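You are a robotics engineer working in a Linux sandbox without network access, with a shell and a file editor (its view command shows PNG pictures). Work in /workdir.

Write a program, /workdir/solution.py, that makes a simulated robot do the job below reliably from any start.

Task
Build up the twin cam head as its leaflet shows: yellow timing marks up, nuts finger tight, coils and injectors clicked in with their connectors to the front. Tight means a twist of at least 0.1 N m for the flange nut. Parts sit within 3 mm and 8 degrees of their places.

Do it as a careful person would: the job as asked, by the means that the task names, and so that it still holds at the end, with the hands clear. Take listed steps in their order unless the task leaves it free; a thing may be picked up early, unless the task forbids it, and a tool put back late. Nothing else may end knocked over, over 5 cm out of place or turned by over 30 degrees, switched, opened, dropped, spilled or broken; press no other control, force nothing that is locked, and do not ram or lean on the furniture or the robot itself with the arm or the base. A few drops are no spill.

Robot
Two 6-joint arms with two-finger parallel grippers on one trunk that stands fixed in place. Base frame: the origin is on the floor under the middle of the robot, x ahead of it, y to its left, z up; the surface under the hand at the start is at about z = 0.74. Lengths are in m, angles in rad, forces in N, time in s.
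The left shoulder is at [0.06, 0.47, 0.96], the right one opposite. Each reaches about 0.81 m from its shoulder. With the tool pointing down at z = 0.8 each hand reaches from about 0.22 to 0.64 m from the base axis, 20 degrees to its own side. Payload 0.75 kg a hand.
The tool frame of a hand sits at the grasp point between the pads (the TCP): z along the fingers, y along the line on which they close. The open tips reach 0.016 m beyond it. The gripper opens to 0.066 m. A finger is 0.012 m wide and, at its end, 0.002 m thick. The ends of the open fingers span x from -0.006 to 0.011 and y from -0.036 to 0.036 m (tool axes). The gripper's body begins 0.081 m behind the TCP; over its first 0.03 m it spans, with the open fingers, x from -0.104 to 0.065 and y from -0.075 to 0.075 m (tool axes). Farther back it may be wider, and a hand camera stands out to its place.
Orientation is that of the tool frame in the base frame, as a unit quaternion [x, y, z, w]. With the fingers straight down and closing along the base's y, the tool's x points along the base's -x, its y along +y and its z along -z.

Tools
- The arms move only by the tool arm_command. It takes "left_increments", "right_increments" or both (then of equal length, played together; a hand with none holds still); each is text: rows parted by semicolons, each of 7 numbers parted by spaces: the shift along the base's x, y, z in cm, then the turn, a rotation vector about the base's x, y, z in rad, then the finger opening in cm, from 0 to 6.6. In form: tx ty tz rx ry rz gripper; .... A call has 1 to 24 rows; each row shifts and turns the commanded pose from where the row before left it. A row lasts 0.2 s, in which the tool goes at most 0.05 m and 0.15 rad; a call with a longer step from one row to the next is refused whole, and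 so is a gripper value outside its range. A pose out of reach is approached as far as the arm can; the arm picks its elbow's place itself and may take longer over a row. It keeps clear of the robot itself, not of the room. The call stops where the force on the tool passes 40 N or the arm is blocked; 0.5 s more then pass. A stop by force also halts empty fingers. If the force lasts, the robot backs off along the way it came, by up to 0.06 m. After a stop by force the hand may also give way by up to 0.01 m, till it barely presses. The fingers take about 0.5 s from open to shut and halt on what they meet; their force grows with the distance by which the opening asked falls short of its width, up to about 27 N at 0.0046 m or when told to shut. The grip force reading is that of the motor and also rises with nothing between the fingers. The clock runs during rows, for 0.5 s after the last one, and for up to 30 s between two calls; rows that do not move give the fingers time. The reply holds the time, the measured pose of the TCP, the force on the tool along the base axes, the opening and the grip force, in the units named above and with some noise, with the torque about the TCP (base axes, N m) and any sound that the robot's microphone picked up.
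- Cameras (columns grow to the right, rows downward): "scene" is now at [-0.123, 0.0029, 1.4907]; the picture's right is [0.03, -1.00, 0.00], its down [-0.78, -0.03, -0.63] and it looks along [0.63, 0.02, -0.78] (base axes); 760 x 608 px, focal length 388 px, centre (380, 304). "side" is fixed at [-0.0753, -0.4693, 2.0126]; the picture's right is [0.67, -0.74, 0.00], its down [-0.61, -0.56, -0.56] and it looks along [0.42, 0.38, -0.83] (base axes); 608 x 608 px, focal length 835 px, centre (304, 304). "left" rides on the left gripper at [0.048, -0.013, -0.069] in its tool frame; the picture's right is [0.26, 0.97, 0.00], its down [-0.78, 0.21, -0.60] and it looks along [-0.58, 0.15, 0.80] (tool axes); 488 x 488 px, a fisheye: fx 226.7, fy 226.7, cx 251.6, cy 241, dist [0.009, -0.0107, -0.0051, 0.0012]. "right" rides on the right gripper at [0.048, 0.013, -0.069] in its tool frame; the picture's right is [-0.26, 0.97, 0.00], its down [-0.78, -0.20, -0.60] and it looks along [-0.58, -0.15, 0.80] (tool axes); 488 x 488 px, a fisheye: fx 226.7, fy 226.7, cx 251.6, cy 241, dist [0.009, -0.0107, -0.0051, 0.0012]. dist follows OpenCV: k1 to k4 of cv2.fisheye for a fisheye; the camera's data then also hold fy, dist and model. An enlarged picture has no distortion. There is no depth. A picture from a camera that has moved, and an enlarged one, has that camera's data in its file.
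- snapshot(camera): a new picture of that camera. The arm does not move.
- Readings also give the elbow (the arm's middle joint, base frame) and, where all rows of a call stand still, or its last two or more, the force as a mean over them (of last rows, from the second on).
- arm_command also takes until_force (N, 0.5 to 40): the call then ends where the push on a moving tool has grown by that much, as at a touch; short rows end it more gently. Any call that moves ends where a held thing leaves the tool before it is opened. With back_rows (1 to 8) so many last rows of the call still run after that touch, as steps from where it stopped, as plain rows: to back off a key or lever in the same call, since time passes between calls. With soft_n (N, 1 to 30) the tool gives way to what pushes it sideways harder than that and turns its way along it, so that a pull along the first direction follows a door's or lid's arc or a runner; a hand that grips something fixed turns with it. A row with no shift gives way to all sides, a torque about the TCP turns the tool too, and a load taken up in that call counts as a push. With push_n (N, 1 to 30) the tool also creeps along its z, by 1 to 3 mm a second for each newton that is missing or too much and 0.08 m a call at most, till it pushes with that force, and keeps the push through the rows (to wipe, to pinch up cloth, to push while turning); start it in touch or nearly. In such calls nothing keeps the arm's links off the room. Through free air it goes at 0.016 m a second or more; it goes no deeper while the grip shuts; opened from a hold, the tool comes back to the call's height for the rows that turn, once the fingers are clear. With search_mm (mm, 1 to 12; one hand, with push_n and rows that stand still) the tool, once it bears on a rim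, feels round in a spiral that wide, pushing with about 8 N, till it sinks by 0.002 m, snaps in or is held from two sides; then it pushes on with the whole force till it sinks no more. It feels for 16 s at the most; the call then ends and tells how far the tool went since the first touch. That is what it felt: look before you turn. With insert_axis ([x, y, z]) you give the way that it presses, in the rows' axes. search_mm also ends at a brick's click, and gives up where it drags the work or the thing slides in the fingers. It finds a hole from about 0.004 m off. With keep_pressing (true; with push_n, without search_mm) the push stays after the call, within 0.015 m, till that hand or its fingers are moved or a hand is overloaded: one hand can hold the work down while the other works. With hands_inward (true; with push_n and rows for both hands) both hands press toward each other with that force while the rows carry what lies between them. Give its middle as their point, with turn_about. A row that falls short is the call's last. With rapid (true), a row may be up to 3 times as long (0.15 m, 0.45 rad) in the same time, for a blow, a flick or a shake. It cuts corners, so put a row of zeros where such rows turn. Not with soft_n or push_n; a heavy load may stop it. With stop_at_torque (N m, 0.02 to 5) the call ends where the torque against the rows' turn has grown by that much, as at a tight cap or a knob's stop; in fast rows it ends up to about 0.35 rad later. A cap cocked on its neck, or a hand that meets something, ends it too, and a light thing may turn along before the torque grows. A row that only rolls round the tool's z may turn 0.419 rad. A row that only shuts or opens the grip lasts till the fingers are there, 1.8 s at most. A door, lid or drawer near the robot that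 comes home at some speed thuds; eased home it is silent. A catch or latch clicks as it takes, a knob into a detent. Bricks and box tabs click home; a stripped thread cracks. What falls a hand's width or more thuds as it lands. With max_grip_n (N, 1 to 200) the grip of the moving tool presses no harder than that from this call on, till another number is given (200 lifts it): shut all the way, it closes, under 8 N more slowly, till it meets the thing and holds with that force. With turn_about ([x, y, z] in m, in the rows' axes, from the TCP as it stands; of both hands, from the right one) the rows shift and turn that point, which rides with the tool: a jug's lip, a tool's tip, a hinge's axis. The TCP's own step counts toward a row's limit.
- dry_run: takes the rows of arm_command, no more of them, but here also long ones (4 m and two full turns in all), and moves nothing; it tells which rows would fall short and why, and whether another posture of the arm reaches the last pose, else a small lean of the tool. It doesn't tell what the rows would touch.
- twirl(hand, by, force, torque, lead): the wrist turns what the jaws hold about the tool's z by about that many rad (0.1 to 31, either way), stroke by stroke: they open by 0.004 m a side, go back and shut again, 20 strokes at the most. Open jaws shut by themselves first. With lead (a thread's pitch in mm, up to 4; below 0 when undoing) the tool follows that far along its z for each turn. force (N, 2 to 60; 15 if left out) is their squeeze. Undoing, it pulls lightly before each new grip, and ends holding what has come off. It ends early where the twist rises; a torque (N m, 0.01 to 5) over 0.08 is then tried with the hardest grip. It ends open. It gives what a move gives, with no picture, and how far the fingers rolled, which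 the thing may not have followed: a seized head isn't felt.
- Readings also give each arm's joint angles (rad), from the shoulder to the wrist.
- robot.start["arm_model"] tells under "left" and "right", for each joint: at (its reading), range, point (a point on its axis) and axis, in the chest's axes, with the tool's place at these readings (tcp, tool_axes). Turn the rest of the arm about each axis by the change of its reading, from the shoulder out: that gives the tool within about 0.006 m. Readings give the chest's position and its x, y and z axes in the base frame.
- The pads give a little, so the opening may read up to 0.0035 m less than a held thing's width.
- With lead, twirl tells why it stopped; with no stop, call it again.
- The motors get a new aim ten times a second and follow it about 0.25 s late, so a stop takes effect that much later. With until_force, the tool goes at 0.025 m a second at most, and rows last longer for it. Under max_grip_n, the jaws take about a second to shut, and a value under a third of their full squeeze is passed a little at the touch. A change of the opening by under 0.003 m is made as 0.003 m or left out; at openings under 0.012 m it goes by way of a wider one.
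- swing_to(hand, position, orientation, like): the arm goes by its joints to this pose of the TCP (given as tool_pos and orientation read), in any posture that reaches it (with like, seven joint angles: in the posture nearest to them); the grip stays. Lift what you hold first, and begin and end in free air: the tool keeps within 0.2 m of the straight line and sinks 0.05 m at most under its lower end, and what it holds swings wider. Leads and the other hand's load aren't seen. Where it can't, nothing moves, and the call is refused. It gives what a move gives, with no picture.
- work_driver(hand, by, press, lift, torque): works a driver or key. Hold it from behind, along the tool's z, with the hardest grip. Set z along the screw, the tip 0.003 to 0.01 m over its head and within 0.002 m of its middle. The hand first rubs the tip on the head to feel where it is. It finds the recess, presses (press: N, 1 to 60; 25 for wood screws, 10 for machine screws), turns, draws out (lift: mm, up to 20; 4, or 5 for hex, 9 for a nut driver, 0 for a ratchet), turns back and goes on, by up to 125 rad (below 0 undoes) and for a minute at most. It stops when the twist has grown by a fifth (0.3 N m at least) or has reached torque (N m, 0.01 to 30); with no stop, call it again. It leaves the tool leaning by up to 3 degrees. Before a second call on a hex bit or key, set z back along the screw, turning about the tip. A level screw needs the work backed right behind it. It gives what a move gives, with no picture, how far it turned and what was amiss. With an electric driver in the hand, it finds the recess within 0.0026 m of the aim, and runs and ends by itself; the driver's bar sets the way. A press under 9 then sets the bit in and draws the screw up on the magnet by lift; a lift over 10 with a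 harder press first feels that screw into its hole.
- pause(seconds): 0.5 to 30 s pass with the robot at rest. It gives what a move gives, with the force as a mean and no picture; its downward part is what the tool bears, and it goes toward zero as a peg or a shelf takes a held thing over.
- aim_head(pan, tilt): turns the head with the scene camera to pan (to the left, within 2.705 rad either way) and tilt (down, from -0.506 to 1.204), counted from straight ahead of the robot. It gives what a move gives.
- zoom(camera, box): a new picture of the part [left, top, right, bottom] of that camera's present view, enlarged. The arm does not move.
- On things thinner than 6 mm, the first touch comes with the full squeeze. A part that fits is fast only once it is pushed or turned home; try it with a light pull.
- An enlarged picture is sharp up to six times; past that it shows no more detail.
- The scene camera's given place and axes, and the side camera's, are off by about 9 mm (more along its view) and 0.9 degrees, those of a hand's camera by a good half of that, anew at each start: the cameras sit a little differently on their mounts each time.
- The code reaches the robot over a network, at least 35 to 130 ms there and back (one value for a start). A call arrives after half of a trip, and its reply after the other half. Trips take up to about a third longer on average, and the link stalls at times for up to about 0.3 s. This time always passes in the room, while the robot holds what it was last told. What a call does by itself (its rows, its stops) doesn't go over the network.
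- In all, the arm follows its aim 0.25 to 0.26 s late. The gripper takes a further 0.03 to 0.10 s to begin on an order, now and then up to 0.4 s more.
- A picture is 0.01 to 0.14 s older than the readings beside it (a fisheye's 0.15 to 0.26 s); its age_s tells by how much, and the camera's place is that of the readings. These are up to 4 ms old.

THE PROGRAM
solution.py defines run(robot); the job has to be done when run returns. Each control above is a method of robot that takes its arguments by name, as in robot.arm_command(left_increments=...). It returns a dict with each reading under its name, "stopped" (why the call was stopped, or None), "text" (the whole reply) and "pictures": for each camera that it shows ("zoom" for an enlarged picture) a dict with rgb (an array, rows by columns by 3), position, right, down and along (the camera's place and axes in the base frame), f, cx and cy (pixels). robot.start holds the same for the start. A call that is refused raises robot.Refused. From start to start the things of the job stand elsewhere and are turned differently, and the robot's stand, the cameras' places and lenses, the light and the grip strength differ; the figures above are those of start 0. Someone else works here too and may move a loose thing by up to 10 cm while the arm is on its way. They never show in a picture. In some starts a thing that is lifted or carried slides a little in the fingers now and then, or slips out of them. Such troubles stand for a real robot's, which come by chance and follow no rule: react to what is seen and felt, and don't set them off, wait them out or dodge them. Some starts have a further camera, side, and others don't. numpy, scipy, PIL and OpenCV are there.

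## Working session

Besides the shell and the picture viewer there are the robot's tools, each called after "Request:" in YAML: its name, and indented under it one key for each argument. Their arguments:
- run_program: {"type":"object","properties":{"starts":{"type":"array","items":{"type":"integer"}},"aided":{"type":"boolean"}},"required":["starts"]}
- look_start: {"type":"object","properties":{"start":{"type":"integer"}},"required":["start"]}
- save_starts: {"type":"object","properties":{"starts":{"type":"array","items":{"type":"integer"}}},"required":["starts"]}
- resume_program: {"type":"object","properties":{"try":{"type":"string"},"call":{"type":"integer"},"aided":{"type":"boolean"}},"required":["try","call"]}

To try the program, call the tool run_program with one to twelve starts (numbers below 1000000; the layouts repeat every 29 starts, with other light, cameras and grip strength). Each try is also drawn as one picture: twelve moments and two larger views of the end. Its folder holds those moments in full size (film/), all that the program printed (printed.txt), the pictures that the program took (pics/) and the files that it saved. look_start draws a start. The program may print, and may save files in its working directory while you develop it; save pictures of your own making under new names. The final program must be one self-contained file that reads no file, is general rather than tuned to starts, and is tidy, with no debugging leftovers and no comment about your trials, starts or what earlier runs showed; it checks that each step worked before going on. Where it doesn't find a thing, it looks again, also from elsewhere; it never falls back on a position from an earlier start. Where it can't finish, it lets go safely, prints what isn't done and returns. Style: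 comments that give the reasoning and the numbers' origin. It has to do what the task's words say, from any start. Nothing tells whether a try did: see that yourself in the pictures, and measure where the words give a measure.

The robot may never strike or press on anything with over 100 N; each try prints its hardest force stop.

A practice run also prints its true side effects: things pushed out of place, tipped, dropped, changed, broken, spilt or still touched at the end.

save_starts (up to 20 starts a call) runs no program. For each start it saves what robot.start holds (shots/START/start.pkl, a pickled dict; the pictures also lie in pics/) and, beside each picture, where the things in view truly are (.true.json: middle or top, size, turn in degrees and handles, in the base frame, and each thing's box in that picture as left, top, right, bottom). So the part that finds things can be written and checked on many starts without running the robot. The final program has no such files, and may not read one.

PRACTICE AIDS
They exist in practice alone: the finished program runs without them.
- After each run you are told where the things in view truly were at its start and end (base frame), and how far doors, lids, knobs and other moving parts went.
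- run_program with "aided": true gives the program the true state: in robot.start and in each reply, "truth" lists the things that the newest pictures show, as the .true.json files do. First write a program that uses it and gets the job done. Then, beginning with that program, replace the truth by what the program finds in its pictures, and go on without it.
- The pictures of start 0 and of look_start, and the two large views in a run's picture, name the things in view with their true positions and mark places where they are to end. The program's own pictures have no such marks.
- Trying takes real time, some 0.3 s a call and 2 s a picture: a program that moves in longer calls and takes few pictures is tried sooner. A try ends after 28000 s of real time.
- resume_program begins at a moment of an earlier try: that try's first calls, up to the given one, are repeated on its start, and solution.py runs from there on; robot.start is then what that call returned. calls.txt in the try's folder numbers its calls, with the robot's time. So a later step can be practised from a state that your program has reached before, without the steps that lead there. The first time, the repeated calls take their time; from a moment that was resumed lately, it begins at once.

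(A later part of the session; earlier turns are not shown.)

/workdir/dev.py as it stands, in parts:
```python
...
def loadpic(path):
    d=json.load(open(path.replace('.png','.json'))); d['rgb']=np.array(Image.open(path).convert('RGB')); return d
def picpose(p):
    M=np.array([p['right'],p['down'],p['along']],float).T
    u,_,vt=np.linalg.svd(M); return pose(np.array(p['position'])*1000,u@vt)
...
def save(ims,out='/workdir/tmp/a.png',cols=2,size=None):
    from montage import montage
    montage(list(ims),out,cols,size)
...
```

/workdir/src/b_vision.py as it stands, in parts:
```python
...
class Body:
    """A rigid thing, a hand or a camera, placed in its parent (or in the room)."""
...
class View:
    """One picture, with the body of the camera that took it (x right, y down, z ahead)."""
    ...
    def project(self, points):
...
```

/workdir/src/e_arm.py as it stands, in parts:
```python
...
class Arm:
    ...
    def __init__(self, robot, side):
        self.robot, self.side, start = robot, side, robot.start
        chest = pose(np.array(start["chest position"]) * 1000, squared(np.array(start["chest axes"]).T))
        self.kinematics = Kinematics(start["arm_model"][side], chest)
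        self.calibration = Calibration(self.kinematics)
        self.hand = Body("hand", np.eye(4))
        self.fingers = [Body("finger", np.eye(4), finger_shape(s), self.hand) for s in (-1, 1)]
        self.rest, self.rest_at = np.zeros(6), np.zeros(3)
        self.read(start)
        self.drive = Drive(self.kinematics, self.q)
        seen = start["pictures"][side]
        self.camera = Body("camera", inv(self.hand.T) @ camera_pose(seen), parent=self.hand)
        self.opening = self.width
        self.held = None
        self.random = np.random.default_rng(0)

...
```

Request:
run_program:
  starts: [0,1,2,3,4,5,6,7,8,9,10,11]

```text
start 0: the program ran to its end; ended at 19 s after 19 calls; force stops 0; side effects: none; picture: runs/040_start0/film.png
truly, at the start (base frame, m): bucket tappet middle [0.525, 0.325, 0.755], turned -90.0 degrees; bucket tappet middle [0.525, 0.377, 0.755], turned -90.0 degrees; bucket tappet middle [0.525, 0.429, 0.755], turned -90.0 degrees; bucket tappet middle [0.525, 0.481, 0.755], turned -90.0 degrees; bucket tappet middle [0.581, 0.325, 0.755], turned -90.0 degrees; bucket tappet middle [0.581, 0.377, 0.755], turned -90.0 degrees; bucket tappet middle [0.581, 0.429, 0.755], turned -90.0 degrees; bucket tappet middle [0.581, 0.481, 0.755], turned -90.0 degrees; blue banded camshaft middle [0.619, -0.18, 0.773], turned -90.0 degrees; red banded camshaft middle [0.683, -0.18, 0.773], turned -90.0 degrees; bearing bridge middle [0.46, -0.064, 0.749], turned -8.0 degrees; bearing bridge middle [0.545, -0.1, 0.749], turned 2.0 degrees; flange nut middle [0.435, -0.249, 0.746], turned -79.0 degrees; flange nut middle [0.452, -0.297, 0.746], turned -50.0 degrees; flange nut middle [0.5, -0.233, 0.746], turned -56.0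 degrees; flange nut middle [0.385, -0.308, 0.746], turned -127.0 degrees
truly, at the end (base frame, m): bucket tappet middle [0.525, 0.325, 0.755], turned -90.0 degrees; bucket tappet middle [0.525, 0.377, 0.755], turned -90.0 degrees; bucket tappet middle [0.525, 0.429, 0.755], turned -90.0 degrees; bucket tappet middle [0.525, 0.481, 0.755], turned -90.0 degrees; bucket tappet middle [0.581, 0.325, 0.755], turned -90.0 degrees; bucket tappet middle [0.581, 0.377, 0.755], turned -90.0 degrees; bucket tappet middle [0.581, 0.429, 0.755], turned -90.0 degrees; bucket tappet middle [0.581, 0.481, 0.755], turned -90.0 degrees; blue banded camshaft middle [0.619, -0.18, 0.773], turned -90.0 degrees; red banded camshaft middle [0.683, -0.18, 0.773], turned -90.0 degrees; bearing bridge middle [0.46, -0.064, 0.749], turned -8.0 degrees; bearing bridge middle [0.545, -0.1, 0.749], turned 2.0 degrees; flange nut middle [0.435, -0.249, 0.746], turned -79.0 degrees; flange nut middle [0.452, -0.297, 0.746], turned -50.0 degrees; flange nut middle [0.5, -0.233, 0.746], turned -56.0 degrees; flange nut middle [0.385, -0.308, 0.746], turned -127.0 degrees

start 1: the program ran to its end; ended at 18 s after 19 calls; force stops 0; side effects: none; picture: runs/040_start1/film.png
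truly, at the start (base frame, m): bucket tappet middle [0.525, 0.325, 0.755], turned -90.0 degrees; bucket tappet middle [0.525, 0.377, 0.755], turned -90.0 degrees; bucket tappet middle [0.525, 0.429, 0.755], turned -90.0 degrees; bucket tappet middle [0.525, 0.481, 0.755], turned -90.0 degrees; bucket tappet middle [0.581, 0.325, 0.755], turned -90.0 degrees; bucket tappet middle [0.581, 0.377, 0.755], turned -90.0 degrees; bucket tappet middle [0.581, 0.429, 0.755], turned -90.0 degrees; bucket tappet middle [0.581, 0.481, 0.755], turned -90.0 degrees; blue banded camshaft middle [0.619, -0.18, 0.773], turned -90.0 degrees; red banded camshaft middle [0.683, -0.18, 0.773], turned -90.0 degrees; bearing bridge middle [0.557, -0.137, 0.749], turned 0.0 degrees; bearing bridge middle [0.431, -0.155, 0.749], turned -35.0 degrees; flange nut middle [0.543, -0.244, 0.746], turned -82.0 degrees; flange nut middle [0.621, -0.342, 0.746], turned -93.0 degrees; flange nut middle [0.541, -0.296, 0.746], turned -99.0 degrees; flange nut middle [0.37, -0.285, 0.746], turned -67.0 degrees
truly, at the end (base frame, m): bucket tappet middle [0.525, 0.325, 0.755], turned -90.0 degrees; bucket tappet middle [0.525, 0.377, 0.755], turned -90.0 degrees; bucket tappet middle [0.525, 0.429, 0.755], turned -90.0 degrees; bucket tappet middle [0.525, 0.481, 0.755], turned -90.0 degrees; bucket tappet middle [0.581, 0.325, 0.755], turned -90.0 degrees; bucket tappet middle [0.581, 0.377, 0.755], turned -90.0 degrees; bucket tappet middle [0.581, 0.429, 0.755], turned -90.0 degrees; bucket tappet middle [0.581, 0.481, 0.755], turned -90.0 degrees; blue banded camshaft middle [0.619, -0.18, 0.773], turned -90.0 degrees; red banded camshaft middle [0.683, -0.18, 0.773], turned -90.0 degrees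; bearing bridge middle [0.557, -0.137, 0.749], turned 0.0 degrees; bearing bridge middle [0.431, -0.155, 0.749], turned -35.0 degrees; flange nut middle [0.543, -0.244, 0.746], turned -82.0 degrees; flange nut middle [0.621, -0.342, 0.746], turned -93.0 degrees; flange nut middle [0.541, -0.296, 0.746], turned -99.0 degrees; flange nut middle [0.37, -0.285, 0.746], turned -67.0 degrees

start 2: the program ran to its end; ended at 18 s after 19 calls; force stops 0; side effects: none; picture: runs/040_start2/film.png
truly, at the start (base frame, m): bucket tappet middle [0.525, 0.325, 0.755], turned -90.0 degrees; bucket tappet middle [0.525, 0.377, 0.755], turned -90.0 degrees; bucket tappet middle [0.525, 0.429, 0.755], turned -90.0 degrees; bucket tappet middle [0.525, 0.481, 0.755], turned -90.0 degrees; bucket tappet middle [0.581, 0.325, 0.755], turned -90.0 degrees; bucket tappet middle [0.581, 0.377, 0.755], turned -90.0 degrees; bucket tappet middle [0.581, 0.429, 0.755], turned -90.0 degrees; bucket tappet middle [0.581, 0.481, 0.755], turned -90.0 degrees; blue banded camshaft middle [0.619, -0.18, 0.773], turned -90.0 degrees; red banded camshaft middle [0.683, -0.18, 0.773], turned -90.0 degrees; bearing bridge middle [0.434, -0.126, 0.749], turned 26.0 degrees; bearing bridge middle [0.553, -0.13, 0.749], turned 7.0 degrees; flange nut middle [0.509, -0.202, 0.746], turned -104.0 degrees; flange nut middle [0.456, -0.238, 0.746], turned -116.0 degrees; flange nut middle [0.411, -0.247, 0.746], turned -116.0 degrees; flange nut middle [0.391, -0.3, 0.746], turned -60.0 degrees
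truly, at the end (base frame, m): bucket tappet middle [0.525, 0.325, 0.755], turned -90.0 degrees; bucket tappet middle [0.525, 0.377, 0.755], turned -90.0 degrees; bucket tappet middle [0.525, 0.429, 0.755], turned -90.0 degrees; bucket tappet middle [0.525, 0.481, 0.755], turned -90.0 degrees; bucket tappet middle [0.581, 0.325, 0.755], turned -90.0 degrees; bucket tappet middle [0.581, 0.377, 0.755], turned -90.0 degrees; bucket tappet middle [0.581, 0.429, 0.755], turned -90.0 degrees; bucket tappet middle [0.581, 0.481, 0.755], turned -90.0 degrees; blue banded camshaft middle [0.619, -0.18, 0.773], turned -90.0 degrees; red banded camshaft middle [0.683, -0.18, 0.773], turned -90.0 degrees; bearing bridge middle [0.434, -0.126, 0.749], turned 26.0 degrees; bearing bridge middle [0.553, -0.13, 0.749], turned 7.0 degrees; flange nut middle [0.509, -0.202, 0.746], turned -104.0 degrees; flange nut middle [0.456, -0.238, 0.746], turned -116.0 degrees; flange nut middle [0.411, -0.247, 0.746], turned -116.0 degrees; flange nut middle [0.391, -0.3, 0.746], turned -60.0 degrees

start 3: the program ran to its end; ended at 19 s after 19 calls; force stops 0; side effects: none; picture: runs/040_start3/film.png
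truly, at the start (base frame, m): bucket tappet middle [0.525, 0.325, 0.755], turned -90.0 degrees; bucket tappet middle [0.525, 0.377, 0.755], turned -90.0 degrees; bucket tappet middle [0.525, 0.429, 0.755], turned -90.0 degrees; bucket tappet middle [0.525, 0.481, 0.755], turned -90.0 degrees; bucket tappet middle [0.581, 0.325, 0.755], turned -90.0 degrees; bucket tappet middle [0.581, 0.377, 0.755], turned -90.0 degrees; bucket tappet middle [0.581, 0.429, 0.755], turned -90.0 degrees; bucket tappet middle [0.581, 0.481, 0.755], turned -90.0 degrees; blue banded camshaft middle [0.619, -0.18, 0.773], turned -90.0 degrees; red banded camshaft middle [0.683, -0.18, 0.773], turned -90.0 degrees; bearing bridge middle [0.425, -0.143, 0.749], turned 4.0 degrees; bearing bridge middle [0.485, -0.119, 0.749], turned 3.0 degrees; flange nut middle [0.562, -0.177, 0.746], turned -108.0 degrees; flange nut middle [0.56, -0.288, 0.746], turned -100.0 degrees; flange nut middle [0.471, -0.276, 0.746], turned -98.0 degrees; flange nut middle [0.495, -0.321, 0.746], turned -88.0 degrees
truly, at the end (base frame, m): bucket tappet middle [0.525, 0.325, 0.755], turned -90.0 degrees; bucket tappet middle [0.525, 0.377, 0.755], turned -90.0 degrees; bucket tappet middle [0.525, 0.429, 0.755], turned -90.0 degrees; bucket tappet middle [0.525, 0.481, 0.755], turned -90.0 degrees; bucket tappet middle [0.581, 0.325, 0.755], turned -90.0 degrees; bucket tappet middle [0.581, 0.377, 0.755], turned -90.0 degrees; bucket tappet middle [0.581, 0.429, 0.755], turned -90.0 degrees; bucket tappet middle [0.581, 0.481, 0.755], turned -90.0 degrees; blue banded camshaft middle [0.619, -0.18, 0.773], turned -90.0 degrees; red banded camshaft middle [0.683, -0.18, 0.773], turned -90.0 degrees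; bearing bridge middle [0.425, -0.143, 0.749], turned 4.0 degrees; bearing bridge middle [0.485, -0.119, 0.749], turned 3.0 degrees; flange nut middle [0.562, -0.177, 0.746], turned -108.0 degrees; flange nut middle [0.56, -0.288, 0.746], turned -100.0 degrees; flange nut middle [0.471, -0.276, 0.746], turned -98.0 degrees; flange nut middle [0.495, -0.321, 0.746], turned -88.0 degrees

start 4: the program ran to its end; ended at 0 s after 1 calls; force stops 0; side effects: none; picture: runs/040_start4/film.png
truly, at the start (base frame, m): bucket tappet middle [0.525, 0.325, 0.755], turned -90.0 degrees; bucket tappet middle [0.525, 0.377, 0.755], turned -90.0 degrees; bucket tappet middle [0.525, 0.429, 0.755], turned -90.0 degrees; bucket tappet middle [0.525, 0.481, 0.755], turned -90.0 degrees; bucket tappet middle [0.581, 0.325, 0.755], turned -90.0 degrees; bucket tappet middle [0.581, 0.377, 0.755], turned -90.0 degrees; bucket tappet middle [0.581, 0.429, 0.755], turned -90.0 degrees; bucket tappet middle [0.581, 0.481, 0.755], turned -90.0 degrees; blue banded camshaft middle [0.619, -0.18, 0.773], turned -90.0 degrees; red banded camshaft middle [0.683, -0.18, 0.773], turned -90.0 degrees; bearing bridge middle [0.447, -0.023, 0.749], turned -8.0 degrees; bearing bridge middle [0.55, -0.105, 0.749], turned 0.0 degrees; flange nut middle [0.454, -0.212, 0.746], turned -63.0 degrees; flange nut middle [0.563, -0.345, 0.746], turned -70.0 degrees; flange nut middle [0.47, -0.273, 0.746], turned -112.0 degrees; flange nut middle [0.561, -0.29, 0.746], turned -56.0 degrees
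truly, at the end (base frame, m): bucket tappet middle [0.525, 0.325, 0.755], turned -90.0 degrees; bucket tappet middle [0.525, 0.377, 0.755], turned -90.0 degrees; bucket tappet middle [0.525, 0.429, 0.755], turned -90.0 degrees; bucket tappet middle [0.525, 0.481, 0.755], turned -90.0 degrees; bucket tappet middle [0.581, 0.325, 0.755], turned -90.0 degrees; bucket tappet middle [0.581, 0.377, 0.755], turned -90.0 degrees; bucket tappet middle [0.581, 0.429, 0.755], turned -90.0 degrees; bucket tappet middle [0.581, 0.481, 0.755], turned -90.0 degrees; blue banded camshaft middle [0.619, -0.18, 0.773], turned -90.0 degrees; red banded camshaft middle [0.683, -0.18, 0.773], turned -90.0 degrees; bearing bridge middle [0.447, -0.023, 0.749], turned -8.0 degrees; bearing bridge middle [0.55, -0.105, 0.749], turned 0.0 degrees; flange nut middle [0.454, -0.212, 0.746], turned -63.0 degrees; flange nut middle [0.563, -0.345, 0.746], turned -70.0 degrees; flange nut middle [0.47, -0.273, 0.746], turned -112.0 degrees; flange nut middle [0.561, -0.29, 0.746], turned -56.0 degrees
Traceback (most recent call last):
  File "solution.py", line 1510, in run
    try: experiment(Logged(robot))
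         ~~~~~~~~~~^^^^^^^^^^^^^^^
  File "solution.py", line 1481, in experiment
    R.go(pose((280,-440,930),aim(10*DEG))); L.go(pose((280,440,930),aim(-10*DEG)))
    ~~~~^^^^^^^^^^^^^^^^^^^^^^^^^^^^^^^^^^
  File "solution.py", line 965, in go
    return self.follow(poses, **options)
           ~~~~~~~~~~~^^^^^^^^^^^^^^^^^^
  File "solution.py", line 946, in follow
    done = self.play(self.steps_through(commands), commands[-1], **options)
  File "solution.py", line 889, in play
    self.read(self.robot.arm_command(**{self.side + "_increments": text}, **options))
              ~~~~~~~~~~~~~~~~~~~~~~^^^^^^^^^^^^^^^^^^^^^^^^^^^^^^^^^^^^^^^^^^^^^^^^
  File "solution.py", line 1504, in call
    r=f(**kw); s.n+=1; s.add(name,kw,r); return r
Refused: 6.61 is not a number from 0 to 6.6

start 5: the program ran to its end; ended at 17 s after 19 calls; force stops 0; side effects: none; picture: runs/040_start5/film.png
truly, at the start (base frame, m): bucket tappet middle [0.525, 0.325, 0.755], turned -90.0 degrees; bucket tappet middle [0.525, 0.377, 0.755], turned -90.0 degrees; bucket tappet middle [0.525, 0.429, 0.755], turned -90.0 degrees; bucket tappet middle [0.525, 0.481, 0.755], turned -90.0 degrees; bucket tappet middle [0.581, 0.325, 0.755], turned -90.0 degrees; bucket tappet middle [0.581, 0.377, 0.755], turned -90.0 degrees; bucket tappet middle [0.581, 0.429, 0.755], turned -90.0 degrees; bucket tappet middle [0.581, 0.481, 0.755], turned -90.0 degrees; blue banded camshaft middle [0.619, -0.18, 0.773], turned -90.0 degrees; red banded camshaft middle [0.683, -0.18, 0.773], turned -90.0 degrees; bearing bridge middle [0.45, -0.068, 0.749], turned 0.0 degrees; bearing bridge middle [0.516, -0.11, 0.749], turned -16.0 degrees; flange nut middle [0.553, -0.219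, 0.746], turned -112.0 degrees; flange nut middle [0.507, -0.339, 0.746], turned -104.0 degrees; flange nut middle [0.41, -0.129, 0.746], turned -71.0 degrees; flange nut middle [0.501, -0.219, 0.746], turned -52.0 degrees
truly, at the end (base frame, m): bucket tappet middle [0.525, 0.325, 0.755], turned -90.0 degrees; bucket tappet middle [0.525, 0.377, 0.755], turned -90.0 degrees; bucket tappet middle [0.525, 0.429, 0.755], turned -90.0 degrees; bucket tappet middle [0.525, 0.481, 0.755], turned -90.0 degrees; bucket tappet middle [0.581, 0.325, 0.755], turned -90.0 degrees; bucket tappet middle [0.581, 0.377, 0.755], turned -90.0 degrees; bucket tappet middle [0.581, 0.429, 0.755], turned -90.0 degrees; bucket tappet middle [0.581, 0.481, 0.755], turned -90.0 degrees; blue banded camshaft middle [0.619, -0.18, 0.773], turned -90.0 degrees; red banded camshaft middle [0.683, -0.18, 0.773], turned -90.0 degrees; bearing bridge middle [0.45, -0.068, 0.749], turned 0.0 degrees; bearing bridge middle [0.516, -0.11, 0.749], turned -16.0 degrees; flange nut middle [0.553, -0.219, 0.746], turned -112.0 degrees; flange nut middle [0.507, -0.339, 0.746], turned -104.0 degrees; flange nut middle [0.41, -0.129, 0.746], turned -71.0 degrees; flange nut middle [0.501, -0.219, 0.746], turned -52.0 degrees

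start 6: the program ran to its end; ended at 17 s after 19 calls; force stops 0; side effects: none; picture: runs/040_start6/film.png
truly, at the start (base frame, m): bucket tappet middle [0.525, 0.325, 0.755], turned -90.0 degrees; bucket tappet middle [0.525, 0.377, 0.755], turned -90.0 degrees; bucket tappet middle [0.525, 0.429, 0.755], turned -90.0 degrees; bucket tappet middle [0.525, 0.481, 0.755], turned -90.0 degrees; bucket tappet middle [0.581, 0.325, 0.755], turned -90.0 degrees; bucket tappet middle [0.581, 0.377, 0.755], turned -90.0 degrees; bucket tappet middle [0.581, 0.429, 0.755], turned -90.0 degrees; bucket tappet middle [0.581, 0.481, 0.755], turned -90.0 degrees; blue banded camshaft middle [0.619, -0.18, 0.773], turned -90.0 degrees; red banded camshaft middle [0.683, -0.18, 0.773], turned -90.0 degrees; bearing bridge middle [0.452, -0.143, 0.749], turned -11.0 degrees; bearing bridge middle [0.552, -0.128, 0.749], turned -3.0 degrees; flange nut middle [0.552, -0.242, 0.746], turned -109.0 degrees; flange nut middle [0.508, -0.203, 0.746], turned -100.0 degrees; flange nut middle [0.41, -0.251, 0.746], turned -121.0 degrees; flange nut middle [0.559, -0.325, 0.746], turned -81.0 degrees
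truly, at the end (base frame, m): bucket tappet middle [0.525, 0.325, 0.755], turned -90.0 degrees; bucket tappet middle [0.525, 0.377, 0.755], turned -90.0 degrees; bucket tappet middle [0.525, 0.429, 0.755], turned -90.0 degrees; bucket tappet middle [0.525, 0.481, 0.755], turned -90.0 degrees; bucket tappet middle [0.581, 0.325, 0.755], turned -90.0 degrees; bucket tappet middle [0.581, 0.377, 0.755], turned -90.0 degrees; bucket tappet middle [0.581, 0.429, 0.755], turned -90.0 degrees; bucket tappet middle [0.581, 0.481, 0.755], turned -90.0 degrees; blue banded camshaft middle [0.619, -0.18, 0.773], turned -90.0 degrees; red banded camshaft middle [0.683, -0.18, 0.773], turned -90.0 degrees; bearing bridge middle [0.452, -0.143, 0.749], turned -11.0 degrees; bearing bridge middle [0.552, -0.128, 0.749], turned -3.0 degrees; flange nut middle [0.552, -0.242, 0.746], turned -109.0 degrees; flange nut middle [0.508, -0.203, 0.746], turned -100.0 degrees; flange nut middle [0.41, -0.251, 0.746], turned -121.0 degrees; flange nut middle [0.559, -0.325, 0.746], turned -81.0 degrees

start 7: the program ran to its end; ended at 0 s after 1 calls; force stops 0; side effects: none; picture: runs/040_start7/film.png
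truly, at the start (base frame, m): bucket tappet middle [0.525, 0.325, 0.755], turned -90.0 degrees; bucket tappet middle [0.525, 0.377, 0.755], turned -90.0 degrees; bucket tappet middle [0.525, 0.429, 0.755], turned -90.0 degrees; bucket tappet middle [0.525, 0.481, 0.755], turned -90.0 degrees; bucket tappet middle [0.581, 0.325, 0.755], turned -90.0 degrees; bucket tappet middle [0.581, 0.377, 0.755], turned -90.0 degrees; bucket tappet middle [0.581, 0.429, 0.755], turned -90.0 degrees; bucket tappet middle [0.581, 0.481, 0.755], turned -90.0 degrees; blue banded camshaft middle [0.619, -0.18, 0.773], turned -90.0 degrees; red banded camshaft middle [0.683, -0.18, 0.773], turned -90.0 degrees; bearing bridge middle [0.436, -0.138, 0.749], turned 5.0 degrees; bearing bridge middle [0.496, -0.115, 0.749], turned -11.0 degrees; flange nut middle [0.559, -0.261, 0.746], turned -110.0 degrees; flange nut middle [0.557, -0.314, 0.746], turned -115.0 degrees; flange nut middle [0.463, -0.278, 0.746], turned -112.0 degrees; flange nut middle [0.407, -0.303, 0.746], turned -55.0 degrees
truly, at the end (base frame, m): bucket tappet middle [0.525, 0.325, 0.755], turned -90.0 degrees; bucket tappet middle [0.525, 0.377, 0.755], turned -90.0 degrees; bucket tappet middle [0.525, 0.429, 0.755], turned -90.0 degrees; bucket tappet middle [0.525, 0.481, 0.755], turned -90.0 degrees; bucket tappet middle [0.581, 0.325, 0.755], turned -90.0 degrees; bucket tappet middle [0.581, 0.377, 0.755], turned -90.0 degrees; bucket tappet middle [0.581, 0.429, 0.755], turned -90.0 degrees; bucket tappet middle [0.581, 0.481, 0.755], turned -90.0 degrees; blue banded camshaft middle [0.619, -0.18, 0.773], turned -90.0 degrees; red banded camshaft middle [0.683, -0.18, 0.773], turned -90.0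 degrees; bearing bridge middle [0.436, -0.138, 0.749], turned 5.0 degrees; bearing bridge middle [0.496, -0.115, 0.749], turned -11.0 degrees; flange nut middle [0.559, -0.261, 0.746], turned -110.0 degrees; flange nut middle [0.557, -0.314, 0.746], turned -115.0 degrees; flange nut middle [0.463, -0.278, 0.746], turned -112.0 degrees; flange nut middle [0.407, -0.303, 0.746], turned -55.0 degrees
Traceback (most recent call last):
  File "solution.py", line 1510, in run
    try: experiment(Logged(robot))
         ~~~~~~~~~~^^^^^^^^^^^^^^^
  File "solution.py", line 1481, in experiment
    R.go(pose((280,-440,930),aim(10*DEG))); L.go(pose((280,440,930),aim(-10*DEG)))
    ~~~~^^^^^^^^^^^^^^^^^^^^^^^^^^^^^^^^^^
  File "solution.py", line 965, in go
    return self.follow(poses, **options)
           ~~~~~~~~~~~^^^^^^^^^^^^^^^^^^
  File "solution.py", line 946, in follow
    done = self.play(self.steps_through(commands), commands[-1], **options)
  File "solution.py", line 889, in play
    self.read(self.robot.arm_command(**{self.side + "_increments": text}, **options))
              ~~~~~~~~~~~~~~~~~~~~~~^^^^^^^^^^^^^^^^^^^^^^^^^^^^^^^^^^^^^^^^^^^^^^^^
  File "solution.py", line 1504, in call
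    r=f(**kw); s.n+=1; s.add(name,kw,r); return r
Refused: 6.61 is not a number from 0 to 6.6

start 8: the program ran to its end; ended at 18 s after 19 calls; force stops 0; side effects: none; picture: runs/040_start8/film.png
truly, at the start (base frame, m): bucket tappet middle [0.525, 0.325, 0.755], turned -90.0 degrees; bucket tappet middle [0.525, 0.377, 0.755], turned -90.0 degrees; bucket tappet middle [0.525, 0.429, 0.755], turned -90.0 degrees; bucket tappet middle [0.525, 0.481, 0.755], turned -90.0 degrees; bucket tappet middle [0.581, 0.325, 0.755], turned -90.0 degrees; bucket tappet middle [0.581, 0.377, 0.755], turned -90.0 degrees; bucket tappet middle [0.581, 0.429, 0.755], turned -90.0 degrees; bucket tappet middle [0.581, 0.481, 0.755], turned -90.0 degrees; blue banded camshaft middle [0.619, -0.18, 0.773], turned -90.0 degrees; red banded camshaft middle [0.683, -0.18, 0.773], turned -90.0 degrees; bearing bridge middle [0.555, -0.102, 0.749], turned 5.0 degrees; bearing bridge middle [0.445, -0.106, 0.749], turned -34.0 degrees; flange nut middle [0.489, -0.212, 0.746], turned -97.0 degrees; flange nut middle [0.561, -0.292, 0.746], turned -107.0 degrees; flange nut middle [0.408, -0.205, 0.746], turned -89.0 degrees; flange nut middle [0.494, -0.292, 0.746], turned -63.0 degrees
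truly, at the end (base frame, m): bucket tappet middle [0.525, 0.325, 0.755], turned -90.0 degrees; bucket tappet middle [0.525, 0.377, 0.755], turned -90.0 degrees; bucket tappet middle [0.525, 0.429, 0.755], turned -90.0 degrees; bucket tappet middle [0.525, 0.481, 0.755], turned -90.0 degrees; bucket tappet middle [0.581, 0.325, 0.755], turned -90.0 degrees; bucket tappet middle [0.581, 0.377, 0.755], turned -90.0 degrees; bucket tappet middle [0.581, 0.429, 0.755], turned -90.0 degrees; bucket tappet middle [0.581, 0.481, 0.755], turned -90.0 degrees; blue banded camshaft middle [0.619, -0.18, 0.773], turned -90.0 degrees; red banded camshaft middle [0.683, -0.18, 0.773], turned -90.0 degrees; bearing bridge middle [0.555, -0.102, 0.749], turned 5.0 degrees; bearing bridge middle [0.445, -0.106, 0.749], turned -34.0 degrees; flange nut middle [0.489, -0.212, 0.746], turned -97.0 degrees; flange nut middle [0.561, -0.292, 0.746], turned -107.0 degrees; flange nut middle [0.408, -0.205, 0.746], turned -89.0 degrees; flange nut middle [0.494, -0.292, 0.746], turned -63.0 degrees

start 9: the program ran to its end; ended at 18 s after 19 calls; force stops 0; side effects: none; picture: runs/040_start9/film.png
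truly, at the start (base frame, m): bucket tappet middle [0.525, 0.325, 0.755], turned -90.0 degrees; bucket tappet middle [0.525, 0.377, 0.755], turned -90.0 degrees; bucket tappet middle [0.525, 0.429, 0.755], turned -90.0 degrees; bucket tappet middle [0.525, 0.481, 0.755], turned -90.0 degrees; bucket tappet middle [0.581, 0.325, 0.755], turned -90.0 degrees; bucket tappet middle [0.581, 0.377, 0.755], turned -90.0 degrees; bucket tappet middle [0.581, 0.429, 0.755], turned -90.0 degrees; bucket tappet middle [0.581, 0.481, 0.755], turned -90.0 degrees; blue banded camshaft middle [0.619, -0.18, 0.773], turned -90.0 degrees; red banded camshaft middle [0.683, -0.18, 0.773], turned -90.0 degrees; bearing bridge middle [0.431, -0.138, 0.749], turned 8.0 degrees; bearing bridge middle [0.549, -0.109, 0.749], turned -4.0 degrees; flange nut middle [0.444, -0.254, 0.746], turned -87.0 degrees; flange nut middle [0.492, -0.218, 0.746], turned -100.0 degrees; flange nut middle [0.545, -0.265, 0.746], turned -77.0 degrees; flange nut middle [0.538, -0.338, 0.746], turned -63.0 degrees
truly, at the end (base frame, m): bucket tappet middle [0.525, 0.325, 0.755], turned -90.0 degrees; bucket tappet middle [0.525, 0.377, 0.755], turned -90.0 degrees; bucket tappet middle [0.525, 0.429, 0.755], turned -90.0 degrees; bucket tappet middle [0.525, 0.481, 0.755], turned -90.0 degrees; bucket tappet middle [0.581, 0.325, 0.755], turned -90.0 degrees; bucket tappet middle [0.581, 0.377, 0.755], turned -90.0 degrees; bucket tappet middle [0.581, 0.429, 0.755], turned -90.0 degrees; bucket tappet middle [0.581, 0.481, 0.755], turned -90.0 degrees; blue banded camshaft middle [0.619, -0.18, 0.773], turned -90.0 degrees; red banded camshaft middle [0.683, -0.18, 0.773], turned -90.0 degrees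; bearing bridge middle [0.431, -0.138, 0.749], turned 8.0 degrees; bearing bridge middle [0.549, -0.109, 0.749], turned -4.0 degrees; flange nut middle [0.444, -0.254, 0.746], turned -87.0 degrees; flange nut middle [0.492, -0.218, 0.746], turned -100.0 degrees; flange nut middle [0.545, -0.265, 0.746], turned -77.0 degrees; flange nut middle [0.538, -0.338, 0.746], turned -63.0 degrees

start 10: the program ran to its end; ended at 0 s after 1 calls; force stops 0; side effects: none; picture: runs/040_start10/film.png
truly, at the start (base frame, m): bucket tappet middle [0.525, 0.325, 0.755], turned -90.0 degrees; bucket tappet middle [0.525, 0.377, 0.755], turned -90.0 degrees; bucket tappet middle [0.525, 0.429, 0.755], turned -90.0 degrees; bucket tappet middle [0.525, 0.481, 0.755], turned -90.0 degrees; bucket tappet middle [0.581, 0.325, 0.755], turned -90.0 degrees; bucket tappet middle [0.581, 0.377, 0.755], turned -90.0 degrees; bucket tappet middle [0.581, 0.429, 0.755], turned -90.0 degrees; bucket tappet middle [0.581, 0.481, 0.755], turned -90.0 degrees; blue banded camshaft middle [0.619, -0.18, 0.773], turned -90.0 degrees; red banded camshaft middle [0.683, -0.18, 0.773], turned -90.0 degrees; bearing bridge middle [0.473, -0.126, 0.749], turned -1.0 degrees; bearing bridge middle [0.531, -0.121, 0.749], turned -3.0 degrees; flange nut middle [0.546, -0.26, 0.746], turned -106.0 degrees; flange nut middle [0.614, -0.337, 0.746], turned -107.0 degrees; flange nut middle [0.4, -0.183, 0.746], turned -73.0 degrees; flange nut middle [0.429, -0.265, 0.746], turned -59.0 degrees
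truly, at the end (base frame, m): bucket tappet middle [0.525, 0.325, 0.755], turned -90.0 degrees; bucket tappet middle [0.525, 0.377, 0.755], turned -90.0 degrees; bucket tappet middle [0.525, 0.429, 0.755], turned -90.0 degrees; bucket tappet middle [0.525, 0.481, 0.755], turned -90.0 degrees; bucket tappet middle [0.581, 0.325, 0.755], turned -90.0 degrees; bucket tappet middle [0.581, 0.377, 0.755], turned -90.0 degrees; bucket tappet middle [0.581, 0.429, 0.755], turned -90.0 degrees; bucket tappet middle [0.581, 0.481, 0.755], turned -90.0 degrees; blue banded camshaft middle [0.619, -0.18, 0.773], turned -90.0 degrees; red banded camshaft middle [0.683, -0.18, 0.773], turned -90.0 degrees; bearing bridge middle [0.473, -0.126, 0.749], turned -1.0 degrees; bearing bridge middle [0.531, -0.121, 0.749], turned -3.0 degrees; flange nut middle [0.546, -0.26, 0.746], turned -106.0 degrees; flange nut middle [0.614, -0.337, 0.746], turned -107.0 degrees; flange nut middle [0.4, -0.183, 0.746], turned -73.0 degrees; flange nut middle [0.429, -0.265, 0.746], turned -59.0 degrees
Traceback (most recent call last):
  File "solution.py", line 1510, in run
    try: experiment(Logged(robot))
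         ~~~~~~~~~~^^^^^^^^^^^^^^^
  File "solution.py", line 1481, in experiment
    R.go(pose((280,-440,930),aim(10*DEG))); L.go(pose((280,440,930),aim(-10*DEG)))
    ~~~~^^^^^^^^^^^^^^^^^^^^^^^^^^^^^^^^^^
  File "solution.py", line 965, in go
    return self.follow(poses, **options)
           ~~~~~~~~~~~^^^^^^^^^^^^^^^^^^
  File "solution.py", line 946, in follow
    done = self.play(self.steps_through(commands), commands[-1], **options)
  File "solution.py", line 889, in play
    self.read(self.robot.arm_command(**{self.side + "_increments": text}, **options))
              ~~~~~~~~~~~~~~~~~~~~~~^^^^^^^^^^^^^^^^^^^^^^^^^^^^^^^^^^^^^^^^^^^^^^^^
  File "solution.py", line 1504, in call
    r=f(**kw); s.n+=1; s.add(name,kw,r); return r
Refused: 6.61 is not a number from 0 to 6.6

start 11: the program ran to its end; ended at 19 s after 19 calls; force stops 0; side effects: none; picture: runs/040_start11/film.png
truly, at the start (base frame, m): bucket tappet middle [0.525, 0.325, 0.755], turned -90.0 degrees; bucket tappet middle [0.525, 0.377, 0.755], turned -90.0 degrees; bucket tappet middle [0.525, 0.429, 0.755], turned -90.0 degrees; bucket tappet middle [0.525, 0.481, 0.755], turned -90.0 degrees; bucket tappet middle [0.58, 0.324, 0.755], turned -83.0 degrees; bucket tappet middle [0.581, 0.377, 0.755], turned -90.0 degrees; bucket tappet middle [0.581, 0.429, 0.755], turned -90.0 degrees; bucket tappet middle [0.581, 0.481, 0.755], turned -90.0 degrees; blue banded camshaft middle [0.619, -0.18, 0.773], turned -90.0 degrees; red banded camshaft middle [0.683, -0.18, 0.773], turned -90.0 degrees; bearing bridge middle [0.557, -0.113, 0.749], turned 3.0 degrees; bearing bridge middle [0.413, -0.006, 0.749], turned 3.0 degrees; flange nut middle [0.451, -0.16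, 0.746], turned -102.0 degrees; flange nut middle [0.47, -0.309, 0.746], turned -67.0 degrees; flange nut middle [0.509, -0.229, 0.746], turned -66.0 degrees; flange nut middle [0.525, -0.309, 0.746], turned -121.0 degrees
truly, at the end (base frame, m): bucket tappet middle [0.525, 0.325, 0.755], turned -90.0 degrees; bucket tappet middle [0.525, 0.377, 0.755], turned -90.0 degrees; bucket tappet middle [0.525, 0.429, 0.755], turned -90.0 degrees; bucket tappet middle [0.525, 0.481, 0.755], turned -90.0 degrees; bucket tappet middle [0.58, 0.324, 0.755], turned -83.0 degrees; bucket tappet middle [0.581, 0.377, 0.755], turned -90.0 degrees; bucket tappet middle [0.581, 0.429, 0.755], turned -90.0 degrees; bucket tappet middle [0.581, 0.481, 0.755], turned -90.0 degrees; blue banded camshaft middle [0.619, -0.18, 0.773], turned -90.0 degrees; red banded camshaft middle [0.683, -0.18, 0.773], turned -90.0 degrees; bearing bridge middle [0.557, -0.113, 0.749], turned 3.0 degrees; bearing bridge middle [0.413, -0.006, 0.749], turned 3.0 degrees; flange nut middle [0.451, -0.16, 0.746], turned -102.0 degrees; flange nut middle [0.47, -0.309, 0.746], turned -67.0 degrees; flange nut middle [0.509, -0.229, 0.746], turned -66.0 degrees; flange nut middle [0.525, -0.309, 0.746], turned -121.0 degrees
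```

```bash
cd /workdir && sed -i 's/self.opening = self.width$/self.opening = min(self.width, 66.0)/' src/e_arm.py && cat runs/040_start*/log.txt | head -20; ls runs/040_start0/pics; python3 - <<'E'
from dev import *
ims=[]
for s in (6,1):
    fs=sorted(glob.glob(f'runs/040_start{s}/pics/*.png')); fs=[f for f in fs if 'zoom' in f][:3]
    ims.append(np.hstack([cv2.resize(loadpic(f)['rgb'],(608,486)) for f in fs]))
cv2.imwrite('tmp/a.png',np.vstack(ims)[...,::-1])
E
```

```text
left mount 0.9657592922407734 [ 42.3  -13.98 -80.98 -31.02 -24.04  72.78]
right mount 0.978025858845175 [ 38.79  10.02 -83.22 -25.06 -33.36 101.21]
left mount 0.9863857008923169 [ 43.63 -16.71 -91.47 -32.06 -24.13  71.74]
right mount 0.9827045610356376 [ 43.51  10.14 -86.75 -26.34 -33.42 101.29]
left mount 0.9864704487317518 [ 49.16 -16.48 -94.97 -32.05 -23.55  72.29]
right mount 0.9822769181807854 [ 39.62   9.31 -81.49 -26.13 -33.49 101.  ]
left mount 0.973189416692711 [ 33.68  -8.95 -80.24 -31.4  -23.73  72.29]
right mount 0.9711533607541434 [ 44.46  13.57 -82.65 -25.68 -33.17 101.03]
left mount 0.9787785645576915 [ 43.4   -9.83 -92.8  -31.29 -24.31  72.36]
right mount 0.9796581540114658 [ 44.54  13.09 -83.72 -25.92 -33.65 101.15]
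left mount 0.9775428140226187 [ 38.4  -11.04 -79.74 -31.64 -23.96  72.6 ]
right mount 0.9627149019996687 [ 48.25  15.05 -82.59 -25.82 -33.59 101.37]
left mount 0.9775582645453136 [ 39.09  -9.65 -78.61 -31.69 -23.81  72.39]
right mount 0.9755570977710687 [ 50.97  15.61 -95.19 -26.58 -33.55 101.12]
left mount 0.9829400134556165 [ 44.03  -7.18 -88.42 -31.72 -24.19  72.02]
right mount 0.9669106640665646 [ 46.11  15.2  -87.71 -25.88 -33.45 100.39]
left mount 0.9759011352815218 [ 47.8  -11.92 -88.45 -31.72 -24.21  71.53]
right mount 0.977761369062831 [ 37.71   8.41 -79.67 -26.19 -33.54 101.86]
000_left.json
000_left.png
000_right.json
000_right.png
000_scene.json
000_scene.png
000_side.json
000_side.png
005_scene.json
005_scene.png
006_zoom.json
006_zoom.png
007_zoom.json
007_zoom.png
008_zoom.json
008_zoom.png
010_zoom.json
010_zoom.png
012_zoom.json
012_zoom.png
014_zoom.json
014_zoom.png
017_zoom.json
017_zoom.png
019_zoom.json
019_zoom.png
021_zoom.json
021_zoom.png
```

View /workdir/tmp/a.png

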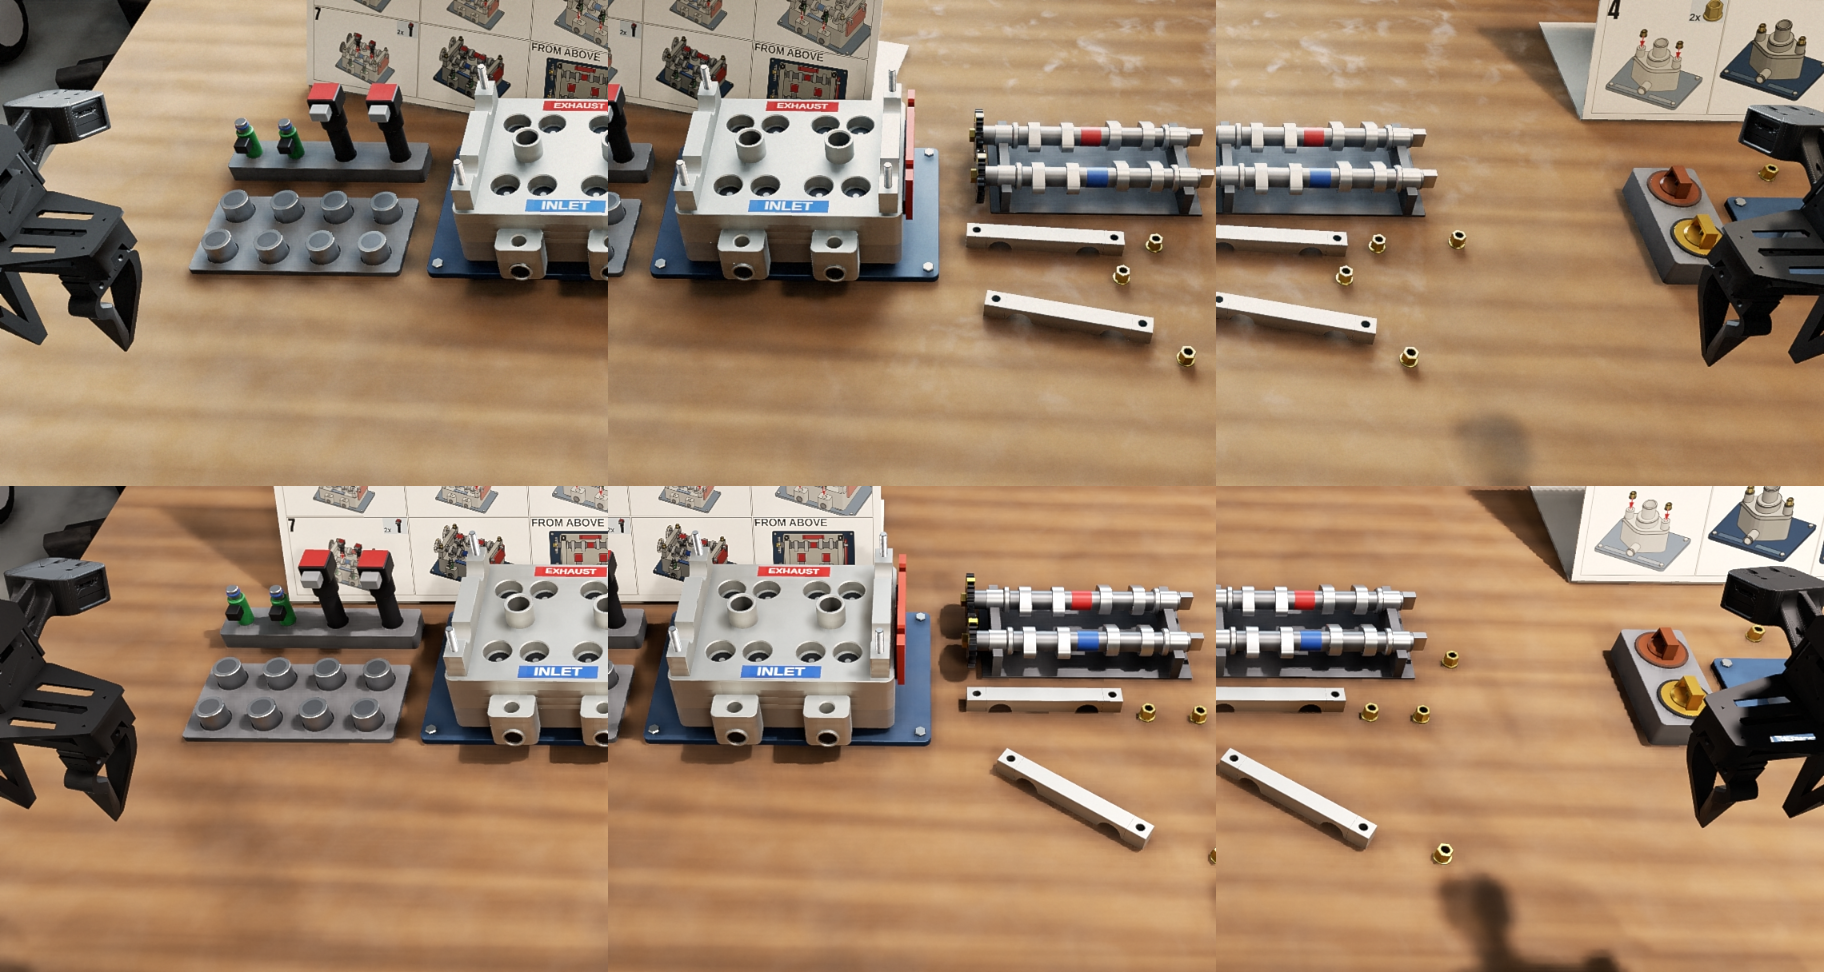

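```bash
cd /workdir && python3 - <<'E'
from dev import *
ims=[]
for s in range(15):
    f=f'shots/{s}/pics/000_side.png'
    if os.path.exists(f):
        p=loadpic(f); v=View(p,Body('c',picpose(p))); m=v.project(np.array([720,220,850.])).astype(int)
        x0=np.clip(m[0]-170,0,608-340); y0=np.clip(m[1]-170,0,608-340)
        im=cv2.resize(p['rgb'][y0:y0+340,x0:x0+340],(450,450),interpolation=cv2.INTER_CUBIC); cv2.putText(im,str(s),(5,20),0,.7,(255,255,0),2); ims.append(im)
print(len(ims))
save(ims[:8],cols=4)
E
```

```text
15
```

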